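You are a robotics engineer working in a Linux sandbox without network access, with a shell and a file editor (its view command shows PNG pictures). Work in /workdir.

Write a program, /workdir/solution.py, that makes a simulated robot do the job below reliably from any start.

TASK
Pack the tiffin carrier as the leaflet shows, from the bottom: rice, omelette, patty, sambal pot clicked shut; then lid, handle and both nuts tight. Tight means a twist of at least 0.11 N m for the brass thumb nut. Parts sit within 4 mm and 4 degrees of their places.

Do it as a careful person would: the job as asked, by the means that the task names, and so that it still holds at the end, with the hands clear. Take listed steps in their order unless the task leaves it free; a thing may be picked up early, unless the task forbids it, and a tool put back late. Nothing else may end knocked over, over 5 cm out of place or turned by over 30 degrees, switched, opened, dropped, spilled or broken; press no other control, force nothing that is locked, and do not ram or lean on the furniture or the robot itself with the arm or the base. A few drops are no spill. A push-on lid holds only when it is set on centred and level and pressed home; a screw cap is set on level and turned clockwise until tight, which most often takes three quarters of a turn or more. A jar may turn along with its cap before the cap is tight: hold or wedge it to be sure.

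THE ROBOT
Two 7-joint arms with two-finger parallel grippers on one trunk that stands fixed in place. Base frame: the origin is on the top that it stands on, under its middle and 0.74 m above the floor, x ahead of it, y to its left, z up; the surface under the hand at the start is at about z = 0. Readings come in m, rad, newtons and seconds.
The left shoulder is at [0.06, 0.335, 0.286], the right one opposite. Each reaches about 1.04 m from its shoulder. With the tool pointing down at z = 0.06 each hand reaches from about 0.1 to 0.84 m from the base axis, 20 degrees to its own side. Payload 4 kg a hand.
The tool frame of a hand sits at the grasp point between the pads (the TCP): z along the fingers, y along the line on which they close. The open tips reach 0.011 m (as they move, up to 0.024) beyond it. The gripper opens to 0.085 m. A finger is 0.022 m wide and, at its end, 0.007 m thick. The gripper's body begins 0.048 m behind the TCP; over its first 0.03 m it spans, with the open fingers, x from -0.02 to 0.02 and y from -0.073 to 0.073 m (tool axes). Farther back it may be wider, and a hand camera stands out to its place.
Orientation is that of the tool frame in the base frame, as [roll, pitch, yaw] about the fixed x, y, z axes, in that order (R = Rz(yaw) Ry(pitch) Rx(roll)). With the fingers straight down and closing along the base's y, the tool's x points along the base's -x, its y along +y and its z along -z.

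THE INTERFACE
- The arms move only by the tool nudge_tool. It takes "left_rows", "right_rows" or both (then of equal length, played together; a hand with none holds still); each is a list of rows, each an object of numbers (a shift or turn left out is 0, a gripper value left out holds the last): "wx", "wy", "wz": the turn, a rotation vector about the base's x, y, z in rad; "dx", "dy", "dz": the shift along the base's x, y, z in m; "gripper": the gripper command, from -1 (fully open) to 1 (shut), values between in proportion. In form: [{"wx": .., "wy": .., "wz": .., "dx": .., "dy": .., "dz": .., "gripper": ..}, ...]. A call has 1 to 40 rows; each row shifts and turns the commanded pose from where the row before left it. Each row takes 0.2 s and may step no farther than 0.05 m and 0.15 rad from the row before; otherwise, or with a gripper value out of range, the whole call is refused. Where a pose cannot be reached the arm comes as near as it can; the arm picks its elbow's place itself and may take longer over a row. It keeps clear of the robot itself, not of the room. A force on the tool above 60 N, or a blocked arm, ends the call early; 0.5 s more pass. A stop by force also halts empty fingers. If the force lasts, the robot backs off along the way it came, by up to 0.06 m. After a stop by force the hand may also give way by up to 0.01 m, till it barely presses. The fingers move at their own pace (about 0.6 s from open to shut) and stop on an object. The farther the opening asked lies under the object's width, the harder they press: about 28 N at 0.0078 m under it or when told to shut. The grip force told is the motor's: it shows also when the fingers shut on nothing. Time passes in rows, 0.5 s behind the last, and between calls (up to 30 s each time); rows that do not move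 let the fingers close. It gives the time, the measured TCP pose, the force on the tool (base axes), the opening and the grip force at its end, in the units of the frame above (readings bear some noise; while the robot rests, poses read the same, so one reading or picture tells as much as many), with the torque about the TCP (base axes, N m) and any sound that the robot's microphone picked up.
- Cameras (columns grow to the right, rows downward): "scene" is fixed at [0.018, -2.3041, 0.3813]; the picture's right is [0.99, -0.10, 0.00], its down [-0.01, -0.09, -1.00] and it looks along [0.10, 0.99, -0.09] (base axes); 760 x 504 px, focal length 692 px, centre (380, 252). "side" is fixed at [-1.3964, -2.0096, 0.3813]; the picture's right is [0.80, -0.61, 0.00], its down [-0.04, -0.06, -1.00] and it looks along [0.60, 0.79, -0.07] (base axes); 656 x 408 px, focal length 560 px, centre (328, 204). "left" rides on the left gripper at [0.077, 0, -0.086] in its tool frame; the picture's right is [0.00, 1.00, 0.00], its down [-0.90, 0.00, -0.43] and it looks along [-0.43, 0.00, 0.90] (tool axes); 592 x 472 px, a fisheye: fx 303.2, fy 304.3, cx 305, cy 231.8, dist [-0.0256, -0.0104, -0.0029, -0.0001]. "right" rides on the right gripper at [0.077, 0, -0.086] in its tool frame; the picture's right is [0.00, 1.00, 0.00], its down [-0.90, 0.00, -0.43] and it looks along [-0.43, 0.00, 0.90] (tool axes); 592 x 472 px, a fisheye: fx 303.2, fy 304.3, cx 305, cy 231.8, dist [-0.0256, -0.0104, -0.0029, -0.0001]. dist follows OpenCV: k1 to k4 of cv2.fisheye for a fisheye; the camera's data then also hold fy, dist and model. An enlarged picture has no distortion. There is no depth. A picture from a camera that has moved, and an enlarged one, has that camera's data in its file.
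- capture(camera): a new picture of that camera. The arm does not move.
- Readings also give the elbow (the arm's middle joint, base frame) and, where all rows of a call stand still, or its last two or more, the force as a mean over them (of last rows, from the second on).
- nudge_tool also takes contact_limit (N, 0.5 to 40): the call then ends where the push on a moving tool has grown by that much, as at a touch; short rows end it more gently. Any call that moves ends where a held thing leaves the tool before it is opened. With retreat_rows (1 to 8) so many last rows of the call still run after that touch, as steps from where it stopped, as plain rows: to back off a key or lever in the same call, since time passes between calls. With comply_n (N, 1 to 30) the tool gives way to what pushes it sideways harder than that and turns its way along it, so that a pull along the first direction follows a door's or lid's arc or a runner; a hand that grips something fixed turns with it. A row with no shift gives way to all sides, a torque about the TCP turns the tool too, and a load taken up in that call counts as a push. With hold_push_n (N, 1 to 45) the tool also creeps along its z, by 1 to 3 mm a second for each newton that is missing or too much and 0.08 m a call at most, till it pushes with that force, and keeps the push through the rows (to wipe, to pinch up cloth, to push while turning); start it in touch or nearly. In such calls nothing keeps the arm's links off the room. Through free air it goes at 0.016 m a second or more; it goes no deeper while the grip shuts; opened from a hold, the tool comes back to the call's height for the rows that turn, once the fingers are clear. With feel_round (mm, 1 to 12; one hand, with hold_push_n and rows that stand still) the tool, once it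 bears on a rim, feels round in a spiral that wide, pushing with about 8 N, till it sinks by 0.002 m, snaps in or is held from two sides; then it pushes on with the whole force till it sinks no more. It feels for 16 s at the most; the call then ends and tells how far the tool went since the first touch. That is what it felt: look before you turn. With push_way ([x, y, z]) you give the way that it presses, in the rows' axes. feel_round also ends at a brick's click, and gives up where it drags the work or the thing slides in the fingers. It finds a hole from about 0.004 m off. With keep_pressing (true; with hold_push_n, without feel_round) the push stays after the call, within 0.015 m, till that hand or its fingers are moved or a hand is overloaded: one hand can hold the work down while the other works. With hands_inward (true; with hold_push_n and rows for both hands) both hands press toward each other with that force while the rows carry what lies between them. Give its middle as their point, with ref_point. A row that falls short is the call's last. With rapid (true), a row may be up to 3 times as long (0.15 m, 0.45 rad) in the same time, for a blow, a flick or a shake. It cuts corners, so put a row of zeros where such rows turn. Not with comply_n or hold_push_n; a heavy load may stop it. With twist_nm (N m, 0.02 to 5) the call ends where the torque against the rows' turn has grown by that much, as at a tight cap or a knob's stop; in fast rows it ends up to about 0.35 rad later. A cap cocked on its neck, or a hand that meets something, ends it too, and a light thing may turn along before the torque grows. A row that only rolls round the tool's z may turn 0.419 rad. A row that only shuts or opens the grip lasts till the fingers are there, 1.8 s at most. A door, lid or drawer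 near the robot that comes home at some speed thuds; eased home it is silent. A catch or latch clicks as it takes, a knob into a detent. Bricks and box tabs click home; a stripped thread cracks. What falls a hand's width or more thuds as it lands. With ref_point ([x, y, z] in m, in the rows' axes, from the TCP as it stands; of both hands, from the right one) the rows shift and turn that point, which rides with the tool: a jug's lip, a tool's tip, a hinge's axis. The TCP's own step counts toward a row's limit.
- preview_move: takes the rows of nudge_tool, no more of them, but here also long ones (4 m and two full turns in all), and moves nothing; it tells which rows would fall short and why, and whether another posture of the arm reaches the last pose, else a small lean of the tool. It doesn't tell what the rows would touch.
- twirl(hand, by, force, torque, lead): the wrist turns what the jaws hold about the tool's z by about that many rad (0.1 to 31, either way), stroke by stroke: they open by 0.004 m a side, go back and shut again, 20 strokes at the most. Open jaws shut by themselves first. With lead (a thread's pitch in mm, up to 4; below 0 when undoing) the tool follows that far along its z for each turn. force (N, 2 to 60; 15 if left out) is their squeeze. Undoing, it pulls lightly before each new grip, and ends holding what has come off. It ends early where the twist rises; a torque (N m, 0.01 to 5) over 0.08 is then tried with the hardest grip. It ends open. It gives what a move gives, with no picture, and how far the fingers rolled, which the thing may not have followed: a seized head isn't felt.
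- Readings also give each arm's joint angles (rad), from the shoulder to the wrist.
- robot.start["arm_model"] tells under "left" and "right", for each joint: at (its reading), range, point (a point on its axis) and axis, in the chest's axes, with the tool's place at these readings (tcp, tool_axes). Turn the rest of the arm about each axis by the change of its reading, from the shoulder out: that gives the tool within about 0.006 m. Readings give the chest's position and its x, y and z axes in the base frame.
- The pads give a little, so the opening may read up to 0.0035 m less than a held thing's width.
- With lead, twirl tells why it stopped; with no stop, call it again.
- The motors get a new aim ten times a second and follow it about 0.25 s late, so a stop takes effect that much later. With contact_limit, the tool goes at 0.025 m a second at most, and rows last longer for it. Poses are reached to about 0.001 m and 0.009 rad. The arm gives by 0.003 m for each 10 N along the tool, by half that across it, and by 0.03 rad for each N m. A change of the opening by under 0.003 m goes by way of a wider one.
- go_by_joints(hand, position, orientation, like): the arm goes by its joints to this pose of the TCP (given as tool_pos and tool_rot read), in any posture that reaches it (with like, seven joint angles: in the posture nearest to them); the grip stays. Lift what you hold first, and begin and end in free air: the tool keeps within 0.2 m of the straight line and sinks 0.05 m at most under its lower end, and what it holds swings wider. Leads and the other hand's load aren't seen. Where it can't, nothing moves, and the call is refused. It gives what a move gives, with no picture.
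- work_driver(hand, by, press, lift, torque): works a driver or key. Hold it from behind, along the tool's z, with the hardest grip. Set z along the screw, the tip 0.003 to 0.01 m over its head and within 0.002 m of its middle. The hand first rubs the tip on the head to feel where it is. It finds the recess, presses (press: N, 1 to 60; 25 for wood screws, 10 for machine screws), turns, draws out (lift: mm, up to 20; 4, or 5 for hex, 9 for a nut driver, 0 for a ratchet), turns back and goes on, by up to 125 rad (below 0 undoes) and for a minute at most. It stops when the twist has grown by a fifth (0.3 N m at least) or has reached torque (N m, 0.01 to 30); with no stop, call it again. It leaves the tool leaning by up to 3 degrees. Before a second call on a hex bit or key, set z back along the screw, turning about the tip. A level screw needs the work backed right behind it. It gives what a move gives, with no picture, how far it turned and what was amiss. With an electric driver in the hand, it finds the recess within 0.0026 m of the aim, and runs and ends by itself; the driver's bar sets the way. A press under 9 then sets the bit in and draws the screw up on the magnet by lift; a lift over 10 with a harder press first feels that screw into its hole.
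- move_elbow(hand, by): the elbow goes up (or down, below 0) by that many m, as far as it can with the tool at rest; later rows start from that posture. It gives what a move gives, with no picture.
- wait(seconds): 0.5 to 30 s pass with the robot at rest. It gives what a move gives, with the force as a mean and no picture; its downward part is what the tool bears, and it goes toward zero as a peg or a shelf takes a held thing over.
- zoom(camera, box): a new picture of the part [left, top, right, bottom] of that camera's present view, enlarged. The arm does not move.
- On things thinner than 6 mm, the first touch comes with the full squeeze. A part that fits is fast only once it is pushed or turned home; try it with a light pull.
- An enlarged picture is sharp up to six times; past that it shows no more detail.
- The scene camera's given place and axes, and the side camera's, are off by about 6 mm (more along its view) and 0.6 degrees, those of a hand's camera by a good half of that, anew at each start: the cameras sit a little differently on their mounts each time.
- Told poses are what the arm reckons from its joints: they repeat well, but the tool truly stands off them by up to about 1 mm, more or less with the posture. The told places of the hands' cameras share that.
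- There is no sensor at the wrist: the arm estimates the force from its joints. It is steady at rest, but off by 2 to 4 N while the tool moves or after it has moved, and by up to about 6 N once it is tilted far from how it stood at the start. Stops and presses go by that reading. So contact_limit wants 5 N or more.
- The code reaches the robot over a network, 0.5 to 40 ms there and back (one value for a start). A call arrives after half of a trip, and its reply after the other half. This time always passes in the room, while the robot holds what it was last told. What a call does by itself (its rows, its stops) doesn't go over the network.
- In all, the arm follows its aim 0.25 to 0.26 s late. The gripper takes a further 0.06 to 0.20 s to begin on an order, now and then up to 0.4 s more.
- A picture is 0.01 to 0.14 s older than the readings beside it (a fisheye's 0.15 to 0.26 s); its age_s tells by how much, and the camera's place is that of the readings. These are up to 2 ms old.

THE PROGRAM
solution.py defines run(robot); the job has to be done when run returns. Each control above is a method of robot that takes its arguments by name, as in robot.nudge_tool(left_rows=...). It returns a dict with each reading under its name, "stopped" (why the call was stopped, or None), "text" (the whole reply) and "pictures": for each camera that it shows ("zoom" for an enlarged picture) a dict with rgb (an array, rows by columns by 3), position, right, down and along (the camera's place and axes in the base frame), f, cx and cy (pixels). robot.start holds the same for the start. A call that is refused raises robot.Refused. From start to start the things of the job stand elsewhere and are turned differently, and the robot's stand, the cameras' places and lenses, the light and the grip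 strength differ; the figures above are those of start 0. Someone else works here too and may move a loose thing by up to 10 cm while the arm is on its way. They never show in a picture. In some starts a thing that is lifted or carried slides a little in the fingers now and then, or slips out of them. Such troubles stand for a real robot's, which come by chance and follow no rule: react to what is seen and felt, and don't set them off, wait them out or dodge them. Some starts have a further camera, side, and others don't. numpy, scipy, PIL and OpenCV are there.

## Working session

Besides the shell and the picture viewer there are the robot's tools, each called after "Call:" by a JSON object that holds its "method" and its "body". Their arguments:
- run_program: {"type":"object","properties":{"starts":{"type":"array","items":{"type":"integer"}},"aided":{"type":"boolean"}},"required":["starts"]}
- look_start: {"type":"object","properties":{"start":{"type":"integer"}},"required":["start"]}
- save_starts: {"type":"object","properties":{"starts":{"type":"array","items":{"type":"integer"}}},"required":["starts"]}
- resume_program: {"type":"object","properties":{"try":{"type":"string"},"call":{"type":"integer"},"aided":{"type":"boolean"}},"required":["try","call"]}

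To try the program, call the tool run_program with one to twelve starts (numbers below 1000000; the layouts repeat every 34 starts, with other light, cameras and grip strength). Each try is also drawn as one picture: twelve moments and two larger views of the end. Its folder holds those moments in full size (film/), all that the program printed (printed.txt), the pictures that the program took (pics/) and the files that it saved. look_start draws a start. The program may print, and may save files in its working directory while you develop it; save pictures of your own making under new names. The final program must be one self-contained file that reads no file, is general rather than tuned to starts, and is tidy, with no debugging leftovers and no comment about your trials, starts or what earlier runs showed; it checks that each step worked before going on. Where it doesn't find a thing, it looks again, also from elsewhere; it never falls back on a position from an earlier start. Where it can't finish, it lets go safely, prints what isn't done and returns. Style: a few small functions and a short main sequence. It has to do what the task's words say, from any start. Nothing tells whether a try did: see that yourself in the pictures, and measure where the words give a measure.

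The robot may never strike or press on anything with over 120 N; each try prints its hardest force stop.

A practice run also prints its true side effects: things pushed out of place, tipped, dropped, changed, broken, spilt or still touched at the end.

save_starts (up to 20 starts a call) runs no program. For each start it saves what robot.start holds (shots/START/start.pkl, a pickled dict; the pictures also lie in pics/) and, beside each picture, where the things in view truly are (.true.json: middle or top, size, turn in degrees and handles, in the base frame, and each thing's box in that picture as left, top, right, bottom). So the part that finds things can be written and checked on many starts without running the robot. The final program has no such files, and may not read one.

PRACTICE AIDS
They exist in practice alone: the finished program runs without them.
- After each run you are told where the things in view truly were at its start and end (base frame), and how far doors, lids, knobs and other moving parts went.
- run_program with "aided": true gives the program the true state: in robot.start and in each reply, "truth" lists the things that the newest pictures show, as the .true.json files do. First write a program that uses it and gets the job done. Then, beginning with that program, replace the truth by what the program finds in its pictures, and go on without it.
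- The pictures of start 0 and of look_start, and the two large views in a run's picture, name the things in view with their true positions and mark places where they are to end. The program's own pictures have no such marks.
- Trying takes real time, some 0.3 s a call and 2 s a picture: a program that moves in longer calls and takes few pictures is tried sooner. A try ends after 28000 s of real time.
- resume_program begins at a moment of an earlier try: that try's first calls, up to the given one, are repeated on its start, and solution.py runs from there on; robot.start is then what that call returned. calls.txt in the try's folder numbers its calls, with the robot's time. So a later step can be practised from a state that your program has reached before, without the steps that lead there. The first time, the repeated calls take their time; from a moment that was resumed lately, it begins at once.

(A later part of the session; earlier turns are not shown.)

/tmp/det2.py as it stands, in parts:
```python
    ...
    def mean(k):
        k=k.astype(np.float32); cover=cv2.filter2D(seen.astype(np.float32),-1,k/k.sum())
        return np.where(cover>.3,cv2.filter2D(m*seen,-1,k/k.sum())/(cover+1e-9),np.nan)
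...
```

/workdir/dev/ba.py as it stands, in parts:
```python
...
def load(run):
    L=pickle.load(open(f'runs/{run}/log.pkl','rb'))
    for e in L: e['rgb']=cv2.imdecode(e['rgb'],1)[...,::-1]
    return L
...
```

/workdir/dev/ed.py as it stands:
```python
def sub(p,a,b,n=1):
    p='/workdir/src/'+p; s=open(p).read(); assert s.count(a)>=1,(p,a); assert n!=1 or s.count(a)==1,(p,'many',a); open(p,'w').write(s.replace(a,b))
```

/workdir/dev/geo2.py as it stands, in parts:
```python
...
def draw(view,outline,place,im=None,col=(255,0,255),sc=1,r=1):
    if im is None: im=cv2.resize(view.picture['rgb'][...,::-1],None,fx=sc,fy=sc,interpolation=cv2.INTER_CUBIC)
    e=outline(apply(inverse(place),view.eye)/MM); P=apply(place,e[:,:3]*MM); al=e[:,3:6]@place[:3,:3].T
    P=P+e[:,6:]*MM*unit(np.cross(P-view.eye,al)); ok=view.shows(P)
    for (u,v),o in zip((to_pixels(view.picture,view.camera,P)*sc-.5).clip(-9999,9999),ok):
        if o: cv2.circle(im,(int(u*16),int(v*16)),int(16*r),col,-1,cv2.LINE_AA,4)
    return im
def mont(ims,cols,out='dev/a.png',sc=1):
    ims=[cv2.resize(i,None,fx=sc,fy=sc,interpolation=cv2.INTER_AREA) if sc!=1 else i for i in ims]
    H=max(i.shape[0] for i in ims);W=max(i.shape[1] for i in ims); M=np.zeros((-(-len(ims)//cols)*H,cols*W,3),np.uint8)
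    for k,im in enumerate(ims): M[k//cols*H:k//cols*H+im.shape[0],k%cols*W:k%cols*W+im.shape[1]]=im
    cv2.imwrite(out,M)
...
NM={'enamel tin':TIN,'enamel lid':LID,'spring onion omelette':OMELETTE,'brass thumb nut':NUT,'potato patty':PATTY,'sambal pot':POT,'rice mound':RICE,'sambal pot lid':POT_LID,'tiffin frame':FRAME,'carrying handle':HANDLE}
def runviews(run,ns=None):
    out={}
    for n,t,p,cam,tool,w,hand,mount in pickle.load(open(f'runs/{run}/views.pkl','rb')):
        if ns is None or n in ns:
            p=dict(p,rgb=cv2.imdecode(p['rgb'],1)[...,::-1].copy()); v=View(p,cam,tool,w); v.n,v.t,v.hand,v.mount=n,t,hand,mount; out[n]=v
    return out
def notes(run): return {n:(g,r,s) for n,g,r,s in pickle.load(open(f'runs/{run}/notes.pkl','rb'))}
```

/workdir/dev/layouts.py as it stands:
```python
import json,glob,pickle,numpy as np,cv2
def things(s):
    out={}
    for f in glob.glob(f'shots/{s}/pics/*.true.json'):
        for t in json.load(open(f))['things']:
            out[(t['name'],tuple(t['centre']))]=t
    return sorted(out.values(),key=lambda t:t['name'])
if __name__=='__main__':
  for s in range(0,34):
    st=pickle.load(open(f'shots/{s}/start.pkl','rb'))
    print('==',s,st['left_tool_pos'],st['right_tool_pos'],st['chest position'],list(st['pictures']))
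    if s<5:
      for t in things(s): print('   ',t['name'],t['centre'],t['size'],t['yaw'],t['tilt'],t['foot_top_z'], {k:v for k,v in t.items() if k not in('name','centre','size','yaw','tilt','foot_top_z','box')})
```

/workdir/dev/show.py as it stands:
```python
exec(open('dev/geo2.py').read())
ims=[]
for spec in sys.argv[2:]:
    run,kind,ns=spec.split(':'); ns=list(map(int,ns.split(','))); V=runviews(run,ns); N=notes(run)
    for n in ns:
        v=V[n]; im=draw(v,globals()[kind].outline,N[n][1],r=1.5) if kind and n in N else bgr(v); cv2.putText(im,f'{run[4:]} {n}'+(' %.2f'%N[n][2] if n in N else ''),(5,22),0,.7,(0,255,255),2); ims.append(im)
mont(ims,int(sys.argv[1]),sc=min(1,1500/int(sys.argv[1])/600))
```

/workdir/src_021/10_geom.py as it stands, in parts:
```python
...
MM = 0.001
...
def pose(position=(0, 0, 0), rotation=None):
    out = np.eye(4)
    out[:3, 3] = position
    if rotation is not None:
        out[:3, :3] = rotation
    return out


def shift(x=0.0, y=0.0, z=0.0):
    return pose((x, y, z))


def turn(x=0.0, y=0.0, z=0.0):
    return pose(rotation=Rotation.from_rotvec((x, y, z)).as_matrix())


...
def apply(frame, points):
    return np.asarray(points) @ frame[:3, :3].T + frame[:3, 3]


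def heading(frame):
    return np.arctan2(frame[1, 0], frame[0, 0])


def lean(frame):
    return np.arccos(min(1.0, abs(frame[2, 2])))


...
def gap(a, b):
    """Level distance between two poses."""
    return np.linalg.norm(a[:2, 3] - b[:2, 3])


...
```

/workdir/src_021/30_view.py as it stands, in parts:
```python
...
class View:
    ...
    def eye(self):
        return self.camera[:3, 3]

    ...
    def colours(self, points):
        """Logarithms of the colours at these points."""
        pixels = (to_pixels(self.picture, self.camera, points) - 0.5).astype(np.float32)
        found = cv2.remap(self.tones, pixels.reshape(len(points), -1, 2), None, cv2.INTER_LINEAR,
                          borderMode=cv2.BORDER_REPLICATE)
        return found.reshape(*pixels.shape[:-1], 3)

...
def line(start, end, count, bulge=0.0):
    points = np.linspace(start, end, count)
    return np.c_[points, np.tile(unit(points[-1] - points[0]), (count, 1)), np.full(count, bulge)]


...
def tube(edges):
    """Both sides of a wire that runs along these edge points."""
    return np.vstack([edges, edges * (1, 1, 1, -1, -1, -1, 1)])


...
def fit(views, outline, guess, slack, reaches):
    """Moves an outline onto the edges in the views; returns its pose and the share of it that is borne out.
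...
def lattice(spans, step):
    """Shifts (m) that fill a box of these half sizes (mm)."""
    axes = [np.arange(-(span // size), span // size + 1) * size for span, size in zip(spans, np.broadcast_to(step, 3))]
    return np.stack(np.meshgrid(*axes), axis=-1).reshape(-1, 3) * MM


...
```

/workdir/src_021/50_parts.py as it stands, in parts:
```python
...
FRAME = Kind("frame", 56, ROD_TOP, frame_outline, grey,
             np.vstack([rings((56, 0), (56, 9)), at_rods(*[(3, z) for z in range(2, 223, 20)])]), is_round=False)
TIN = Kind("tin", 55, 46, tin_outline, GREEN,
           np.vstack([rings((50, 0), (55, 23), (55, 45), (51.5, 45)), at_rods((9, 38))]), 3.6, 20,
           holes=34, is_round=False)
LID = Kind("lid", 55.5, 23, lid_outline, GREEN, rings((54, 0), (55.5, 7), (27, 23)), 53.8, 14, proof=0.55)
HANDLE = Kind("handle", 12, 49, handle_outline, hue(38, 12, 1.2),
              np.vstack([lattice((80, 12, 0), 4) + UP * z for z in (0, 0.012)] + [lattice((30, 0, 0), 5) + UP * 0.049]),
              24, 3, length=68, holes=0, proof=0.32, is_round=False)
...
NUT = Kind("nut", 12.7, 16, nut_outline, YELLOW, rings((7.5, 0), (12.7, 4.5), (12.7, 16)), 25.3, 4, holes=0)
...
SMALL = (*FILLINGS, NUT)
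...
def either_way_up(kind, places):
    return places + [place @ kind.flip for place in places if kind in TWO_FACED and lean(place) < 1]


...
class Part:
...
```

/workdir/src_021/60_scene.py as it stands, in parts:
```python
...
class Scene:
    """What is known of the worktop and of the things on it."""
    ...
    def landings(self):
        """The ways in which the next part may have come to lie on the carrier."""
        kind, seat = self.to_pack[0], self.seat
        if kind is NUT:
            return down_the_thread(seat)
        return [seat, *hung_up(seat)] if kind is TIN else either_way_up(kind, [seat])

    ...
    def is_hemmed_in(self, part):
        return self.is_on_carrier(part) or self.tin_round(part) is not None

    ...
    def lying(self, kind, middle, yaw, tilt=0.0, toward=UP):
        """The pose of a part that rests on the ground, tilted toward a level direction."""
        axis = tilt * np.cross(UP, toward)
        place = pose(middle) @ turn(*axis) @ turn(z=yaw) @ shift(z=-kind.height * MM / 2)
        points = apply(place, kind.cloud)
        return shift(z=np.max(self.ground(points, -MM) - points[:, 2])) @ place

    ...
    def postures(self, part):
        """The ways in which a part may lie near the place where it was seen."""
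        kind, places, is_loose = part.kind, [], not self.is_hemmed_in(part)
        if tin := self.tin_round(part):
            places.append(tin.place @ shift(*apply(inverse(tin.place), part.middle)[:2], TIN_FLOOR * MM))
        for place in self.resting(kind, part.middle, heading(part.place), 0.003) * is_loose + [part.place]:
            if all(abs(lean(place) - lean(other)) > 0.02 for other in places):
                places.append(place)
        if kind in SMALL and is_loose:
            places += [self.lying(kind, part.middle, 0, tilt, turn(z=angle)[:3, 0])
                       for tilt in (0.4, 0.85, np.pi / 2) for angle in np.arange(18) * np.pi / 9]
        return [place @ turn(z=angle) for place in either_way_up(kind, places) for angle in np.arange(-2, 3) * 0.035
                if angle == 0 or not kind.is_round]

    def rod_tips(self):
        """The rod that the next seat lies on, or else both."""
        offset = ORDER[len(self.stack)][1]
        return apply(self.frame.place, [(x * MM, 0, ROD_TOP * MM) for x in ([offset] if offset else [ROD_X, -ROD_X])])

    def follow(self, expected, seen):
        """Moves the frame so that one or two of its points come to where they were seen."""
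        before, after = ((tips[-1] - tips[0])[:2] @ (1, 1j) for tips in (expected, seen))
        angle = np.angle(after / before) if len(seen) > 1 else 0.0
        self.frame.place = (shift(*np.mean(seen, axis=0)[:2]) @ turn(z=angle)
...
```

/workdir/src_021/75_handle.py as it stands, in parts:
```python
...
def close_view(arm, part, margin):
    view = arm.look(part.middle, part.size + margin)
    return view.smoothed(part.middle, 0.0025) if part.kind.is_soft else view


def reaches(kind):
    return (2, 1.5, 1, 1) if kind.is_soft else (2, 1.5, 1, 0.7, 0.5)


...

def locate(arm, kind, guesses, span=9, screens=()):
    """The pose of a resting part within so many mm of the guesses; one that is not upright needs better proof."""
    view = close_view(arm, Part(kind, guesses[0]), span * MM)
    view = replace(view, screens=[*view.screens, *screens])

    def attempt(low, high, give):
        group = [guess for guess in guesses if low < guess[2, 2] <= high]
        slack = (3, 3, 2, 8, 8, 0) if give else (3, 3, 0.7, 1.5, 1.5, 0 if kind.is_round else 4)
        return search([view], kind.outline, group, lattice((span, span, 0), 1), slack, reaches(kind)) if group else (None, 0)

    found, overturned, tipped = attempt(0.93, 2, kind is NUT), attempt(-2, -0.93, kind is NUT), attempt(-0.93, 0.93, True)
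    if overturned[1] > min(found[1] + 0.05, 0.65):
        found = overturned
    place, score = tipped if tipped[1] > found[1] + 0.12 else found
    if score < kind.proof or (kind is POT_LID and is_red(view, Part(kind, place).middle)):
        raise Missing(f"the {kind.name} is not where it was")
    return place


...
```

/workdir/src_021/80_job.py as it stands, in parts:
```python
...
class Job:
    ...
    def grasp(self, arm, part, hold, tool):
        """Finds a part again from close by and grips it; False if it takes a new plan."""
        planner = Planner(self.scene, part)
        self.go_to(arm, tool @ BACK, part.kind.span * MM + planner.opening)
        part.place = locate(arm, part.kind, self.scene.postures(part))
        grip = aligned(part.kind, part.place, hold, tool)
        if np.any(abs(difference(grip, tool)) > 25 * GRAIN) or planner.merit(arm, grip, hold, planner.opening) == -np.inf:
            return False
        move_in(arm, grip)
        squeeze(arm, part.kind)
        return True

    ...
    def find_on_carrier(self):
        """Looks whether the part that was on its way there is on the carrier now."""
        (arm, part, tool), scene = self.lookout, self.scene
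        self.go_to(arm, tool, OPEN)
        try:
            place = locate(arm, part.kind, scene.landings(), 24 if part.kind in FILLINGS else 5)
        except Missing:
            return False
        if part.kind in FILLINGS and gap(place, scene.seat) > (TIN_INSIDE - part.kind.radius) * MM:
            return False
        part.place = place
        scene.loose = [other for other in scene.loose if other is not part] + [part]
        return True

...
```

View /workdir/dev/a.png

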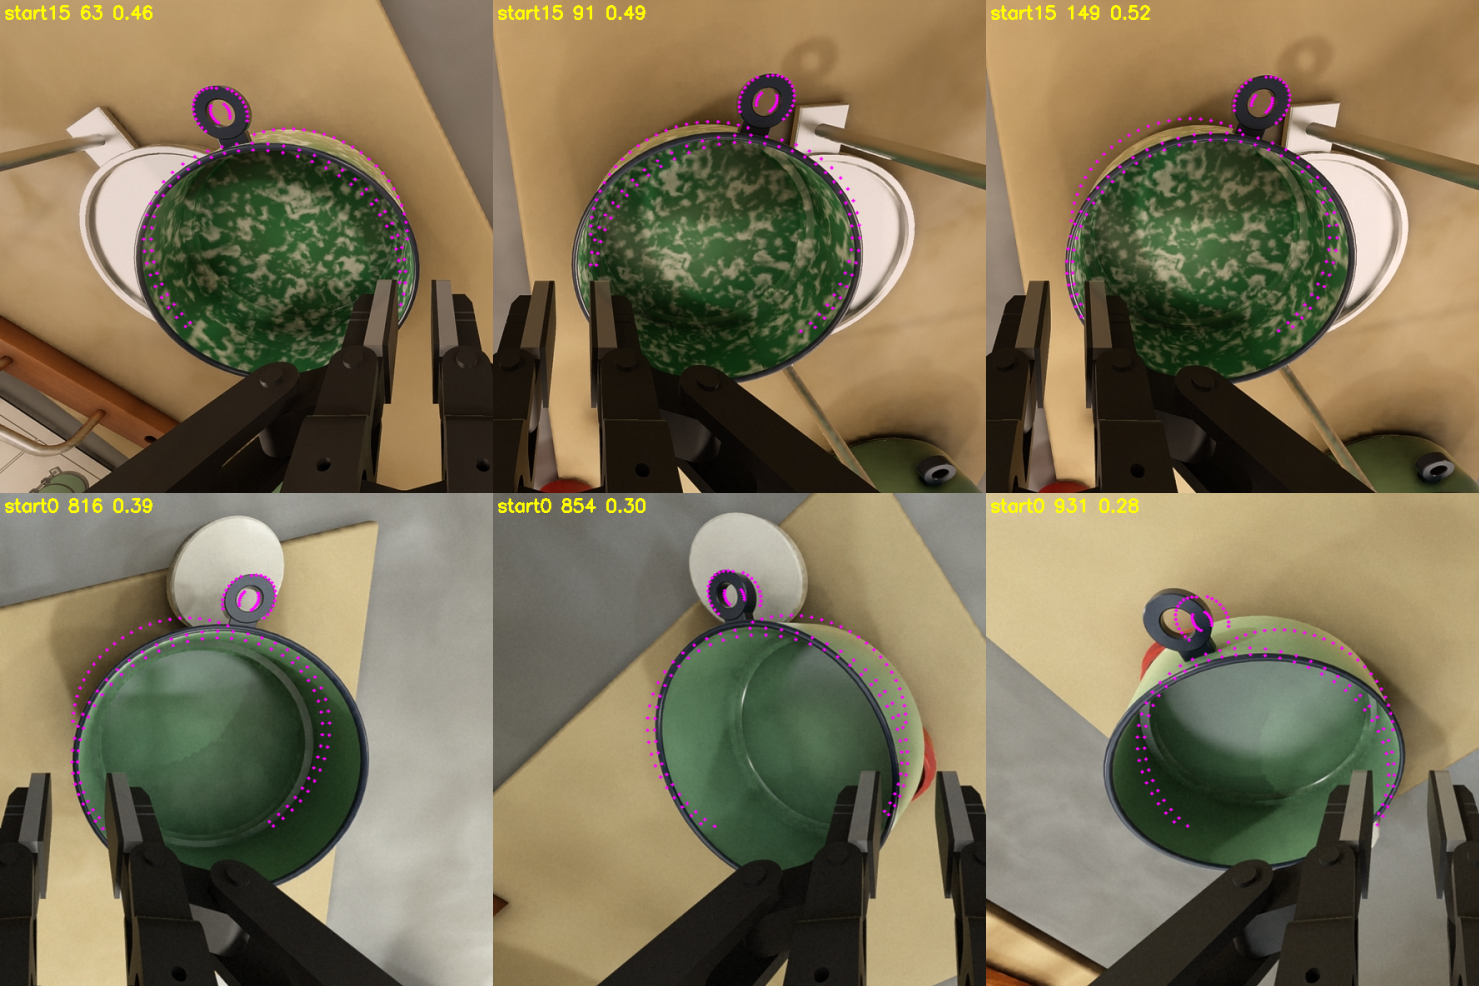

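```bash
cd /workdir; cat > /tmp/e1.py <<'E'
exec(open('dev/ed.py').read())
# leanings
sub('60_scene.py','''        if kind in SMALL and is_loose:
            places += [self.lying(kind, part.middle, 0, tilt, turn(z=angle)[:3, 0])
                       for tilt in (0.4, 0.85, np.pi / 2) for angle in np.arange(18) * np.pi / 9]
        return [place @ turn(z=angle) for place in either_way_up(kind, places) for angle in np.arange(-2, 3) * 0.035
                if angle == 0 or not kind.is_round]
''','''        return [place @ turn(z=angle) for place in either_way_up(kind, places) for angle in np.arange(-2, 3) * 0.035
                if angle == 0 or not kind.is_round]

    def leanings(self, part):
        """The ways in which a part may lean on something, or stand on its edge, near the place where it was seen."""
        kind = part.kind
        if self.is_hemmed_in(part) and (kind in SMALL or part.place[2, 3] > 0.03):
            return []
        tilts = (0.4, 0.85, np.pi / 2) if kind in SMALL else (0.17, 0.35)
        return either_way_up(kind, [self.lying(kind, part.middle, heading(part.place), tilt, turn(z=angle)[:3, 0])
                                    for tilt in tilts for angle in np.arange(18) * np.pi / 9])
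''')
sub('75_handle.py','''def locate(arm, kind, guesses, span=9, screens=()):
    """The pose of a resting part within so many mm of the guesses; one that is not upright needs better proof."""
    view = close_view(arm, Part(kind, guesses[0]), span * MM)
    view = replace(view, screens=[*view.screens, *screens])

    def attempt(low, high, give):
        group = [guess for guess in guesses if low < guess[2, 2] <= high]
        slack = (3, 3, 2, 8, 8, 0) if give else (3, 3, 0.7, 1.5, 1.5, 0 if kind.is_round else 4)
        return search([view], kind.outline, group, lattice((span, span, 0), 1), slack, reaches(kind)) if group else (None, 0)

    found, overturned, tipped = attempt(0.93, 2, kind is NUT), attempt(-2, -0.93, kind is NUT), attempt(-0.93, 0.93, True)
''','''def locate(arm, kind, guesses, leanings=(), span=9, screens=()):
    """The pose of a resting part within so many mm of the guesses; one that is not upright needs better proof."""
    view = close_view(arm, Part(kind, guesses[0]), span * MM)
    view = replace(view, screens=[*view.screens, *screens])

    def attempt(group, give):
        slack = (3, 3, *((2, 8, 8) if give else (0.7, 1.5, 1.5)), 0 if kind.is_round else 4)
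        return search([view], kind.outline, group, lattice((span, span, 0), 1), slack, reaches(kind)) if group else (None, 0)

    found, overturned = (attempt([guess for guess in guesses if sign * guess[2, 2] > 0.93], kind is NUT) for sign in (1, -1))
    tipped = attempt([guess for guess in guesses if abs(guess[2, 2]) <= 0.93] + list(leanings), True)
''')
sub('80_job.py','locate(arm, part.kind, self.scene.postures(part))','locate(arm, part.kind, self.scene.postures(part), self.scene.leanings(part))')
sub('80_job.py','scene.landings(), 24 if','scene.landings(), span=24 if')
E
python /tmp/e1.py; cat dev/t_loc.py | head -40; cat > dev/t_lean.py <<'E'
exec(open('dev/mc.py').read())
import re
from multiprocessing import Pool
class A:
    def __init__(s,v): s.v=v
    def look(s,*a): return s.v
S=[]
_s=search
def search(*a,**k):
    r=_s(*a,**k); S.append(r); return r
def one(run):
    L=open(f'runs/{run}/out.txt').read().split('\n'); jobs=[]; prev=''; out=[]
    for l in L:
        m=re.search(r'survey \d+ board \[(.*?)\] frame \[(.*?)\]',l)
        if m: b,f=(np.array(x.split(),float) for x in m.groups())
        m=re.match(r'\[(\d+) \d+s\]  plan (tin|lid|handle) ',prev); m2=re.match(r'\[(\d+) \d+s\]   (locate|MISSING locate)',l)
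        if m and m2: jobs.append((int(m2[1]),{'tin':TIN,'lid':LID,'handle':HANDLE}[m[2]],b,f))
        prev=l
    V=runviews(run,[j[0] for j in jobs]); NN=pickle.load(open(f'runs/{run}/notes.pkl','rb'))
    for n,k,b,f in jobs:
        if n not in V: continue
        g=[x for x in NN if x[0]==n][0][1]
        if not k.is_round: g=g@turn(z=.07)
        sc=Scene(shift(*b[:2]*MM)@turn(z=np.radians(b[2]))); sc.frame=Part(FRAME,shift(*f[:2]*MM,.008)@turn(z=np.radians(f[2]))); p=Part(k,g); sc.loose=[p]; S.clear(); t0=time.time()
        try: r=locate(A(V[n]),k,sc.postures(p),sc.leanings(p))
        except Missing: r=None
        T=[t for t in V[n].t if NM.get(t['name']) is k]; t=min(T,key=lambda t:np.linalg.norm(np.array(t['centre'])-p.middle)) if T else None
        out.append((run,n,k.name,[round(float(s[1]),2) for s in S],[round(float(np.degrees(lean(s[0]))),1) for s in S],None if r is None else round(float(np.degrees(lean(r))),1),t and t['tilt'],None if r is None or t is None else ((Part(k,r).middle-t['centre'])*1e3).round(1).tolist(),round(time.time()-t0,1)))
    return out
if __name__=='__main__':
    runs=[r[5:] for p in sys.argv[1:] for r in sorted(glob.glob(f'runs/{p}*'))]
    with Pool(8) as P: R=sum(P.map(one,runs,1),[])
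    pickle.dump(R,open('/tmp/lean.pkl','wb')); print(len(R))
    for r in R:
        if len(r[3])>1 and (r[3][-1]>r[3][0]+.03 or r[5] is None or r[3][0]<.55): print(*r)
    print('time',np.mean([r[-1] for r in R]))
E
nproc; OMP_NUM_THREADS=1 timeout 550 python dev/t_lean.py 022 021
```

```text
exec(open('dev/geo2.py').read())
cv2.setNumThreads(1); KS={k.name:k for k in NM.values()}
src=open('src/30_view.py').read(); a=src.index('def search('); b=src.index('def pad_outline')
exec(src[a:b].replace('3 * reach',sys.argv[1]+' * reach'))
B=[b for f in ('/tmp/bench.pkl','/tmp/bench2.pkl') for b in pickle.load(open(f,'rb')) if b[2]!='hold']
rng=np.random.default_rng(0)
for kn,K in KS.items():
    E=[];S=[]
    for run,n,w,k,p,cam,tool,scr,g,t in [b for b in B if b[3]==kn][:70]:
        if t['tilt']>3 or lean(g)>.05: continue
        v=View(p,cam,tool,scr); P=shift(*(np.array(t['centre'][:2])-Part(K,g).middle[:2]))@g
        if K.is_soft: v=v.smoothed(Part(K,P).middle,.0025)
        Q,s=search([v],K.outline,[shift(*rng.uniform(-.006,.006,2))@P],lattice((9,9,0),1),(3,3,2,8,8,0) if K is NUT else (3,3,.7,1.5,1.5,0 if K.is_round else 4),reaches(K)); E.append(gap(Q,P)*1e3); S.append(s)
    if E: print('%-11s'%kn,len(E),'err',np.percentile(E,[50,90,100]),'>2:',np.sum(np.array(E)>2),'score',np.percentile(S,[0,10,50]),flush=True)
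2
216
022_start0 816 tin [0.39, 0.77] [0.8, 20.7] 20.7 20 [0.0, -0.4, 0.0] 5.3
022_start0 854 tin [0.3, 0.88] [0.7, 20.2] 20.2 20 [0.1, -0.4, -0.1] 6.0
022_start0 894 tin [0.19, 0.2] [0.3, 18.0] None 0 None 7.0
022_start0 931 tin [0.28, 0.84] [0.1, 20.5] 20.5 20 [0.3, 0.0, -0.8] 6.5
022_start0 971 tin [0.14, 0.17] [0.1, 9.0] None 0 None 7.2
022_start10 825 handle [0.53, 0.53] [0.1, 9.2] 0.1 0 [0.8, 0.4, 0.5] 6.5
022_start10 863 handle [0.54, 0.5] [0.3, 9.3] 0.3 0 [0.1, 0.3, 0.5] 6.5
022_start10 898 handle [0.22, 0.34] [0.5, 7.8] None 90 None 7.7
022_start10 940 handle [0.27, 0.36] [0.5, 20.9] None 90 None 6.7
022_start10 980 handle [0.22, 0.34] [0.5, 7.7] None 90 None 6.4
022_start10 1022 handle [0.26, 0.35] [0.4, 9.3] None 90 None 7.5
022_start12 670 lid [0.12, 0.16] [6.8, 19.7] None 0 None 5.6
022_start12 864 handle [0.53, 0.49] [0.3, 7.9] 0.3 0 [-0.6, -0.5, 0.4] 5.8
022_start12 889 handle [0.4, 0.45] [0.7, 9.6] 0.7 0 [-0.6, -0.4, 0.5] 7.0
022_start15 63 tin [0.46, 0.81] [0.2, 9.7] 9.7 10 [0.2, -0.0, -0.2] 6.2
022_start15 91 tin [0.49, 0.84] [0.2, 9.8] 9.8 10 [-0.2, -0.7, 0.0] 6.3
022_start15 119 tin [0.47, 0.82] [0.3, 10.0] 10.0 10 [0.5, -0.3, -0.1] 6.7
022_start15 149 tin [0.52, 0.83] [0.9, 10.0] 10.0 10 [0.4, -0.6, 0.0] 6.1
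022_start18 738 handle [0.48, 0.48] [1.1, 7.9] 1.1 0 [-0.2, 2.3, 0.8] 7.6
022_start18 773 handle [0.43, 0.44] [1.1, 8.0] 1.1 90 [10.1, -16.1, 12.5] 5.1
022_start18 820 handle [0.41, 0.43] [0.2, 11.1] 0.2 90 [14.1, 0.7, 12.5] 4.9
022_start18 870 handle [0.37, 0.43] [0.8, 11.8] 0.8 90 [13.5, 5.4, 12.5] 7.0
022_start18 915 handle [0.38, 0.57] [0.3, 9.1] 9.1 90 [6.7, 26.1, 24.6] 5.3
022_start18 961 handle [0.26, 0.34] [0.1, 19.8] None 90 None 5.7
022_start26 1021 handle [0.54, 0.53] [0.5, 9.9] 0.5 0 [0.0, 0.6, 0.4] 4.6
022_start26 1055 handle [0.38, 0.38] [1.2, 7.9] 1.2 0 [-0.4, 2.0, 0.7] 6.7
022_start3 944 tin [0.07, 0.08] [0.2, 20.5] None 0 None 5.5
022_start5 994 handle [0.34, 0.42] [1.2, 9.8] 1.2 0 [9.6, 0.6, 0.5] 8.2
022_start7 983 handle [0.51, 0.45] [0.3, 9.0] 0.3 0 [-0.7, 0.7, 0.4] 7.2
022_start7 1018 handle [0.47, 0.49] [0.6, 19.5] 0.6 0 [-0.7, -0.8, 0.4] 7.4
022_start9 462 tin [0.14, 0.17] [0.3, 22.1] None 0 None 7.8
022_start9 501 tin [0.13, 0.14] [0.3, 22.2] None 0 None 7.2
022_start9 540 tin [0.13, 0.16] [0.5, 9.3] None 0 None 7.4
021_start101 536 handle [0.49, 0.47] [0.7, 9.7] 0.7 None None 9.7
021_start68 703 handle [0.47, 0.43] [0.7, 8.6] 0.7 None None 8.0
021_start71 617 handle [0.53, 0.45] [0.4, 9.4] 0.4 None None 6.8
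021_start81 630 handle [0.52, 0.51] [0.8, 9.7] 0.8 None None 6.3
021_start83 535 handle [0.45, 0.48] [0.3, 12.5] 0.3 None None 3.7
021_start83 574 handle [0.53, 0.49] [0.3, 10.5] 0.3 None None 3.7
021_start86 532 handle [0.46, 0.46] [1.4, 9.1] 1.4 None None 3.8
021_start94 117 tin [0.11, 0.13] [0.2, 20.7] None None None 6.4
021_start99 490 handle [0.53, 0.57] [0.2, 9.9] 0.2 None None 1.4
time 6.60787037037037
```

```bash
cd /workdir; python dev/show.py 3 022_start10::898,940,1022 022_start18::773,820,915; cat dev/slips.py | head -40
```

```text
import sys,pickle,glob,re,numpy as np
np.set_printoptions(precision=0,suppress=True)
for r in sorted(sum([glob.glob(f'runs/{a}*') for a in sys.argv[1:]],[])):
  try: T=open(r+'/out.txt').read().split('\n'); L=pickle.load(open(r+'/spy.pkl','rb'))
  except Exception: continue
  kind=None; ts=None; last=-9; n=0; out=[]
  for l in T:
    m=re.match(r'\[(\d+) (\d+)s\]\s+(.*)',l)
    if not m: continue
    i,t,s=int(m[1]),int(m[2]),m[3]
    if s.startswith('PACK'): kind=s[5:]
    if s.startswith('squeeze'): ts=t; n+=1; sq=s[8:]
    if s.startswith('lower'): ts=None
    if ts and ('thud' in s or 'left the tool' in s):
      e=L[i][2]; k=L[i][1]; h=k.get('hand') or ('left' if 'left_rows' in k else 'right')
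      out.append(f"   {i} {kind} {sq} after {t-ts}s at {np.array(e[h+'_tool_pos'])*1e3} {L[i][0][:5]} {'thud' if 'thud' in s else ''} {'left' if 'left the' in s else ''}"); ts=None
  print(r[5:],'grips',n,'slips',len(out)); print(*out,sep='\n') if out else 0
```

View /workdir/dev/a.png

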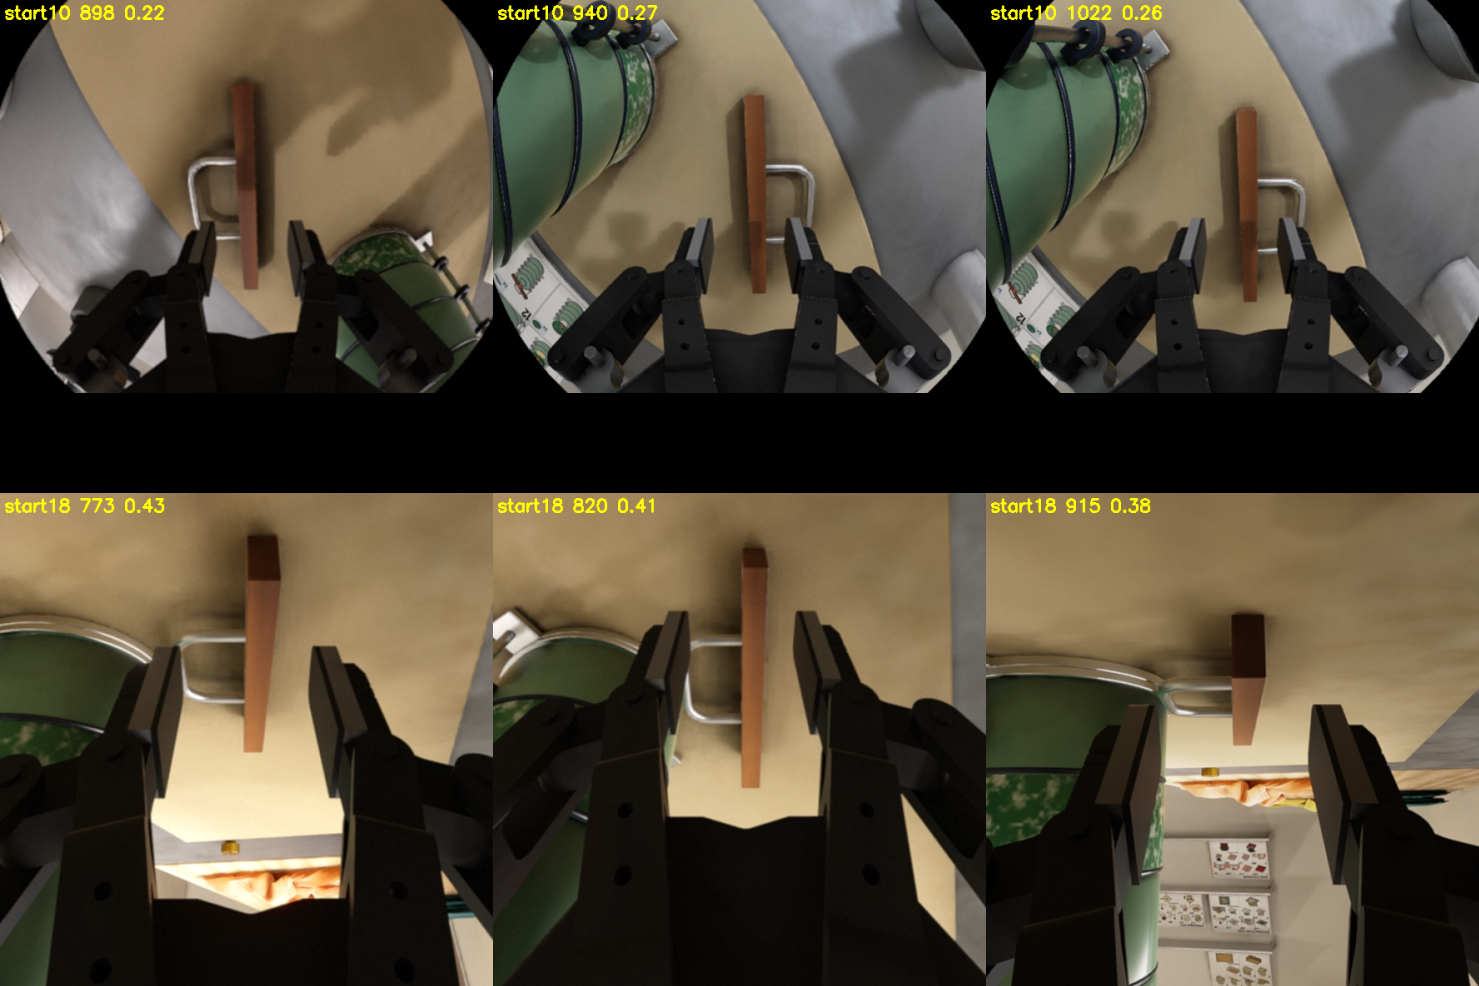

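```bash
cd /workdir; python dev/slips.py 010 011 012 013 014 015 016 017 019 020 021 022 > /tmp/slips.txt; grep -v grips /tmp/slips.txt | awk '{print $2}' | sort | uniq -c; grep -c grips /tmp/slips.txt; grep -B3 handle /tmp/slips.txt | grep -E "handle|grips"; ls runs | cut -c1-3 | uniq -c | tr '\n' ' '
```

```text
      5 None
     14 handle
     16 lid
     13 nut
     32 omelette
     28 patty
     16 pot
     62 rice
     12 sambal
     46 tin
89
010_start9 grips 19 slips 5
   650 handle w 24.0 g 25.0 after 50s at [298. 544.  78.] nudge thud 
   747 handle w 24.0 g 24.8 after 67s at [336. 503.  83.] nudge thud 
   757 handle w 24.0 g 24.8 after 8s at [486. 335. 330.] go_by thud left
012_start5 grips 22 slips 4
   724 handle w 24.0 g 27.2 after 3s at [478. -37. 300.] nudge  left
   717 handle w 24.0 g 28.8 after 8s at [151. 138. 330.] nudge thud 
   828 handle w 24.0 g 30.9 after 8s at [ 244. -197.  330.] nudge thud 
   790 handle w 24.1 g 40.1 after 8s at [284. 278. 330.] nudge thud 
021_start83 grips 18 slips 2
   544 handle w 23.9 g 35.7 after 5s at [ 462. -158.  330.] nudge thud 
   872 handle w 24.2 g 21.1 after 9s at [259. -70. 330.] nudge thud 
   835 handle w 24.1 g 22.4 after 7s at [307. 101. 331.] nudge thud 
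   747 handle w 23.9 g 24.3 after 7s at [ 306. -165.  331.] nudge thud 
   1031 handle w 24.1 g 30.6 after 8s at [252. 170. 330.] nudge thud 
   1006 handle w 24.0 g 26.8 after 9s at [184. 123. 330.] nudge thud 
   993 handle w 23.9 g 34.9 after 7s at [251. -54. 330.] nudge thud 
      1 003       3 004       1 005       2 006       2 007      12 008       6 009      12 010       2 011      12 012      12 013       2 014       2 015      12 016       1 017       1 018       6 019       4 020      12 021      12 022 
```

```bash
cd /workdir; cat > dev/t_side.py <<'E'
exec(open('dev/geo2.py').read())
def make(p):
    def o(eye):
        s=np.sign(eye[1]); y=s*11.85
        rows=[tube(line((-18,0,p['top']),(18,0,p['top']),8,bulge=p['r']))]
        for x in(1,-1): rows+=[tube(line((x*p['leg'],0,18),(x*p['leg'],0,36),6,bulge=p['r'])),line((x*79.75,y,2),(x*79.75,y,10),5)]
        rows+=[line((-76,y,z),(76,y,z),30) for z in(p['z0'],p['z1'])]
        return np.vstack(rows)
    return o
p0=dict(top=46.3,r=2.9,leg=29,z0=.3,z1=11.7); G=[]; ims=[]
for run,ns in(('022_start10',[898,940,1022]),('022_start18',[773,820,870,915])):
    V=runviews(run,ns); NN=pickle.load(open(f'runs/{run}/notes.pkl','rb'))
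    for n in ns:
        g=[x for x in NN if x[0]==n][0][1]@turn(z=.07); t=[t for t in V[n].t if t['name']=='carrying handle'][0]
        gs=[g@turn(z=a)@shift(0,s*.006,.012)@turn(x=s*np.pi/2) for s in(1,-1) for a in(-.07,0,.07)]
        P,s=search([V[n]],make(p0),gs,lattice((15,15,0),1),(3,3,2,8,8,4),reaches(HANDLE))
        print(run,n,'%.2f'%s,t['centre'],t['yaw'],'bar',apply(P,(0,0,.006))*1e3,'guess',g[:3,3]*1e3,np.degrees(heading(g)).round(1),np.degrees(heading(P)).round(1),np.degrees(lean(P)).round(1))
        ims.append(draw(V[n],make(p0),P,r=1.2))
        for leg in(26,27,28,29,30,31,32): print('  %d:%.2f'%(leg,fit([V[n]],make(dict(p0,leg=leg)),P,(1,1,1,1,1,1),(1.5,1,.7,.5))[1]),end='')
        print()
mont(ims,4,sc=.65)
E
python dev/t_side.py
```

```text
022_start10 898 0.49 [0.234, 0.073, 0.02] 62.0 bar [251.63  64.29  20.08] guess [253.42  63.65   8.  ] 60.4 61.8 86.5
  26:0.44  27:0.43  28:0.43  29:0.49  30:0.42  31:0.43  32:0.48
022_start10 940 0.49 [0.234, 0.073, 0.02] 62.0 bar [249.55  64.41  20.85] guess [249.29  53.98   8.  ] 59.9 61.9 89.6
  26:0.47  27:0.53  28:0.46  29:0.49  30:0.50  31:0.47  32:0.48
022_start10 1022 0.55 [0.234, 0.073, 0.02] 62.0 bar [249.01  61.93  20.86] guess [243.93  46.29   8.  ] 60.3 61.9 85.5
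  26:0.60  27:0.54  28:0.53  29:0.55  30:0.55  31:0.54  32:0.55
022_start18 773 0.57 [0.314, -0.15, 0.02] -105.0 bar [ 332.93 -149.27   21.22] guess [ 325.14 -156.23    8.  ] 75.2 74.7 89.0
  26:0.57  27:0.61  28:0.52  29:0.57  30:0.54  31:0.57  32:0.54
022_start18 820 0.60 [0.309, -0.149, 0.02] -105.0 bar [ 327.84 -152.26   21.77] guess [ 321.76 -146.09    8.  ] 74.3 75.0 85.6
  26:0.59  27:0.56  28:0.58  29:0.60  30:0.56  31:0.60  32:0.61
022_start18 870 0.58 [0.305, -0.149, 0.02] -104.0 bar [ 323.63 -148.53   18.82] guess [ 320.41 -133.9     8.  ] 75.1 76.0 87.3
  26:0.58  27:0.57  28:0.56  29:0.56  30:0.55  31:0.56  32:0.57
022_start18 915 0.73 [0.303, -0.149, 0.02] -102.0 bar [ 322.24 -147.61   20.96] guess [ 319.03 -132.47    8.  ] 77.7 78.3 88.3
  26:0.78  27:0.78  28:0.76  29:0.73  30:0.70  31:0.71  32:0.73
```

View /workdir/dev/a.png

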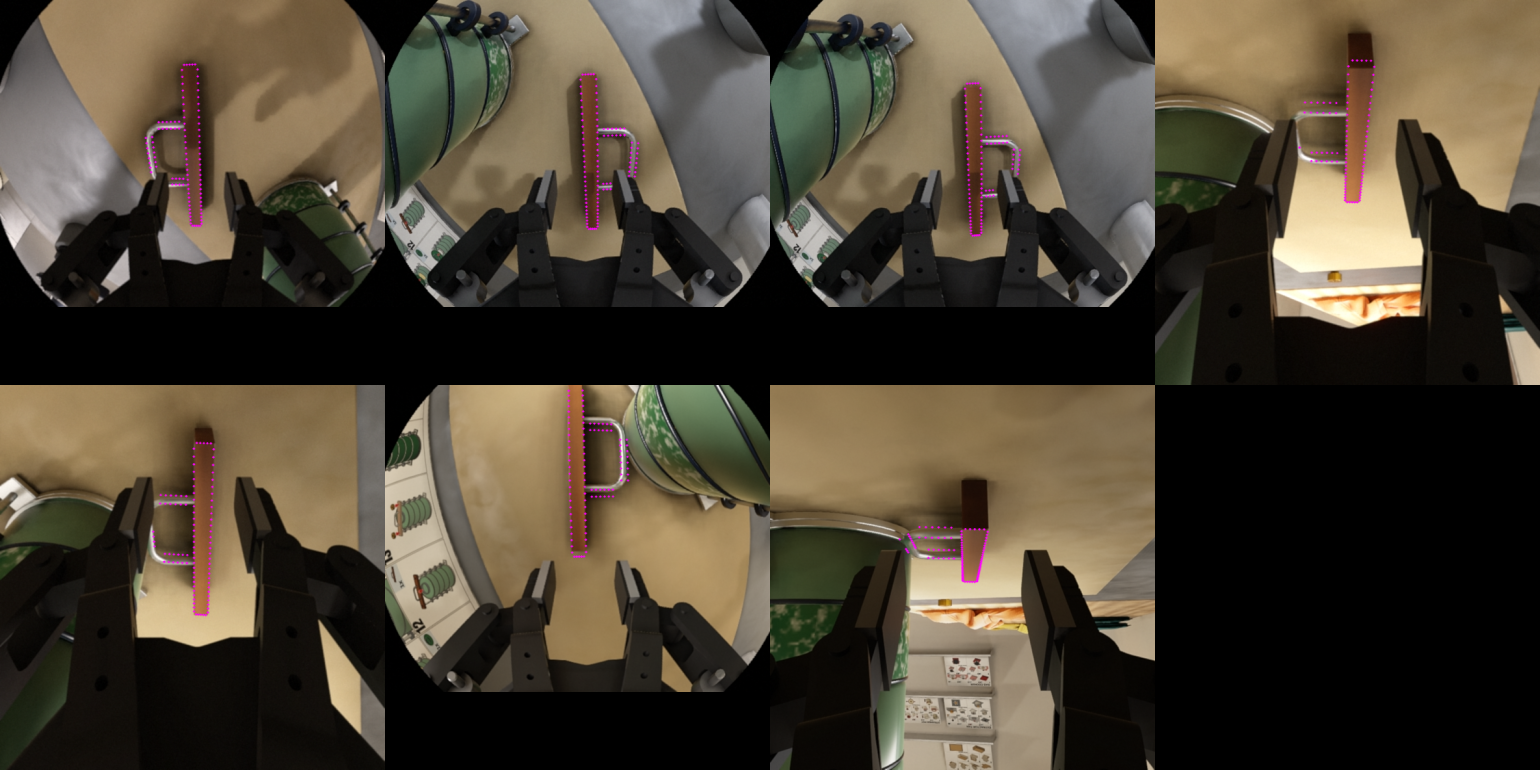

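```bash
cd /workdir; cat >> dev/t_side.py <<'E'
print()
for leg in(23,24,24.5,25,25.5,26,26.5,27):
  for top in(46.3,):
    R=[]
    for run,ns in(('022_start10',[898,940,1022]),('022_start18',[773,820,870,915])):
        V=runviews(run,ns); NN=pickle.load(open(f'runs/{run}/notes.pkl','rb'))
        for n in ns:
            g=[x for x in NN if x[0]==n][0][1]@turn(z=.07); t=[t for t in V[n].t if t['name']=='carrying handle'][0]
            gs=[g@shift(x,s*.006,.012)@turn(x=s*np.pi/2) for s in(1,-1) for x in(-.012,0,.012)]
            P,s=search([V[n]],make(dict(p0,leg=leg,top=top)),gs,lattice((9,9,0),1),(3,3,2,8,8,4),reaches(HANDLE))
            R.append((s,gap(pose(Part(HANDLE,P).middle),pose(t['centre']))*1e3,np.degrees(lean(P))))
    R=np.array(R); print(leg,top,R[:,0].mean().round(3),R[:,0],R[:,1].round(1),R[:,2].round())
E
python dev/t_side.py | tail -8
```

```text
23 46.3 0.576 [0.51 0.5  0.54 0.61 0.55 0.58 0.74] [1.4 1.4 3.3 8.1 2.3 4.3 3.5] [86. 90. 87. 90. 87. 87. 90.]
24 46.3 0.575 [0.47 0.49 0.59 0.57 0.56 0.63 0.71] [0.9 0.2 0.9 1.9 1.5 0.5 3.3] [90. 86. 89. 88. 86. 87. 90.]
24.5 46.3 0.574 [0.46 0.48 0.59 0.58 0.57 0.63 0.72] [5.3 0.2 3.  7.2 6.5 0.6 5.3] [90. 86. 89. 90. 89. 87. 88.]
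25 46.3 0.578 [0.45 0.51 0.58 0.58 0.6  0.6  0.74] [4.4 0.2 2.9 9.3 1.  0.5 5.2] [90. 86. 89. 87. 88. 87. 88.]
25.5 46.3 0.581 [0.48 0.51 0.58 0.57 0.55 0.59 0.78] [4.5 0.9 2.9 3.  2.8 4.7 5.4] [89. 86. 89. 86. 87. 87. 89.]
26 46.3 0.587 [0.46 0.5  0.6  0.58 0.55 0.63 0.79] [4.  1.2 2.7 5.8 3.1 1.5 5.5] [89. 90. 86. 90. 89. 88. 89.]
26.5 46.3 0.585 [0.48 0.5  0.57 0.57 0.54 0.62 0.8 ] [6.3 0.1 0.9 4.9 5.9 1.  5.6] [89. 86. 89. 89. 86. 88. 89.]
27 46.3 0.597 [0.45 0.5  0.57 0.63 0.6  0.64 0.79] [0.4 0.3 3.  5.  4.3 0.5 5.5] [89. 86. 89. 90. 88. 87. 89.]
```

```bash
cd /workdir; cat > dev/t_side2.py <<'E'
exec(open('dev/geo2.py').read())
ims=[]
for run,ns in(('022_start10',[940,1022]),('022_start18',[820,870])):
    V=runviews(run,ns)
    for n in ns:
        t=[t for t in V[n].t if t['name']=='carrying handle'][0]; F=pose(t['centre'])@turn(z=np.radians(t['yaw']))
        y,x=np.mgrid[-30:30:.125,-45:45:.125]; P=apply(F,np.stack([x,y,0*x],-1)*MM)
        im=(np.exp(V[n].colours(P))-12).clip(0,255).astype(np.uint8)[...,::-1].copy()
        for k in range(-40,41,5): cv2.line(im,((k+45)*8,0),((k+45)*8,480 if k in(-30,-25,25,30) else 12),(255,0,255),1)
        for k in range(-25,26,5): cv2.line(im,(0,(k+30)*8),(12,(k+30)*8),(255,0,255),1)
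        ims.append(im)
mont(ims,2)
E
python dev/t_side2.py
```

```text
(no output)
```

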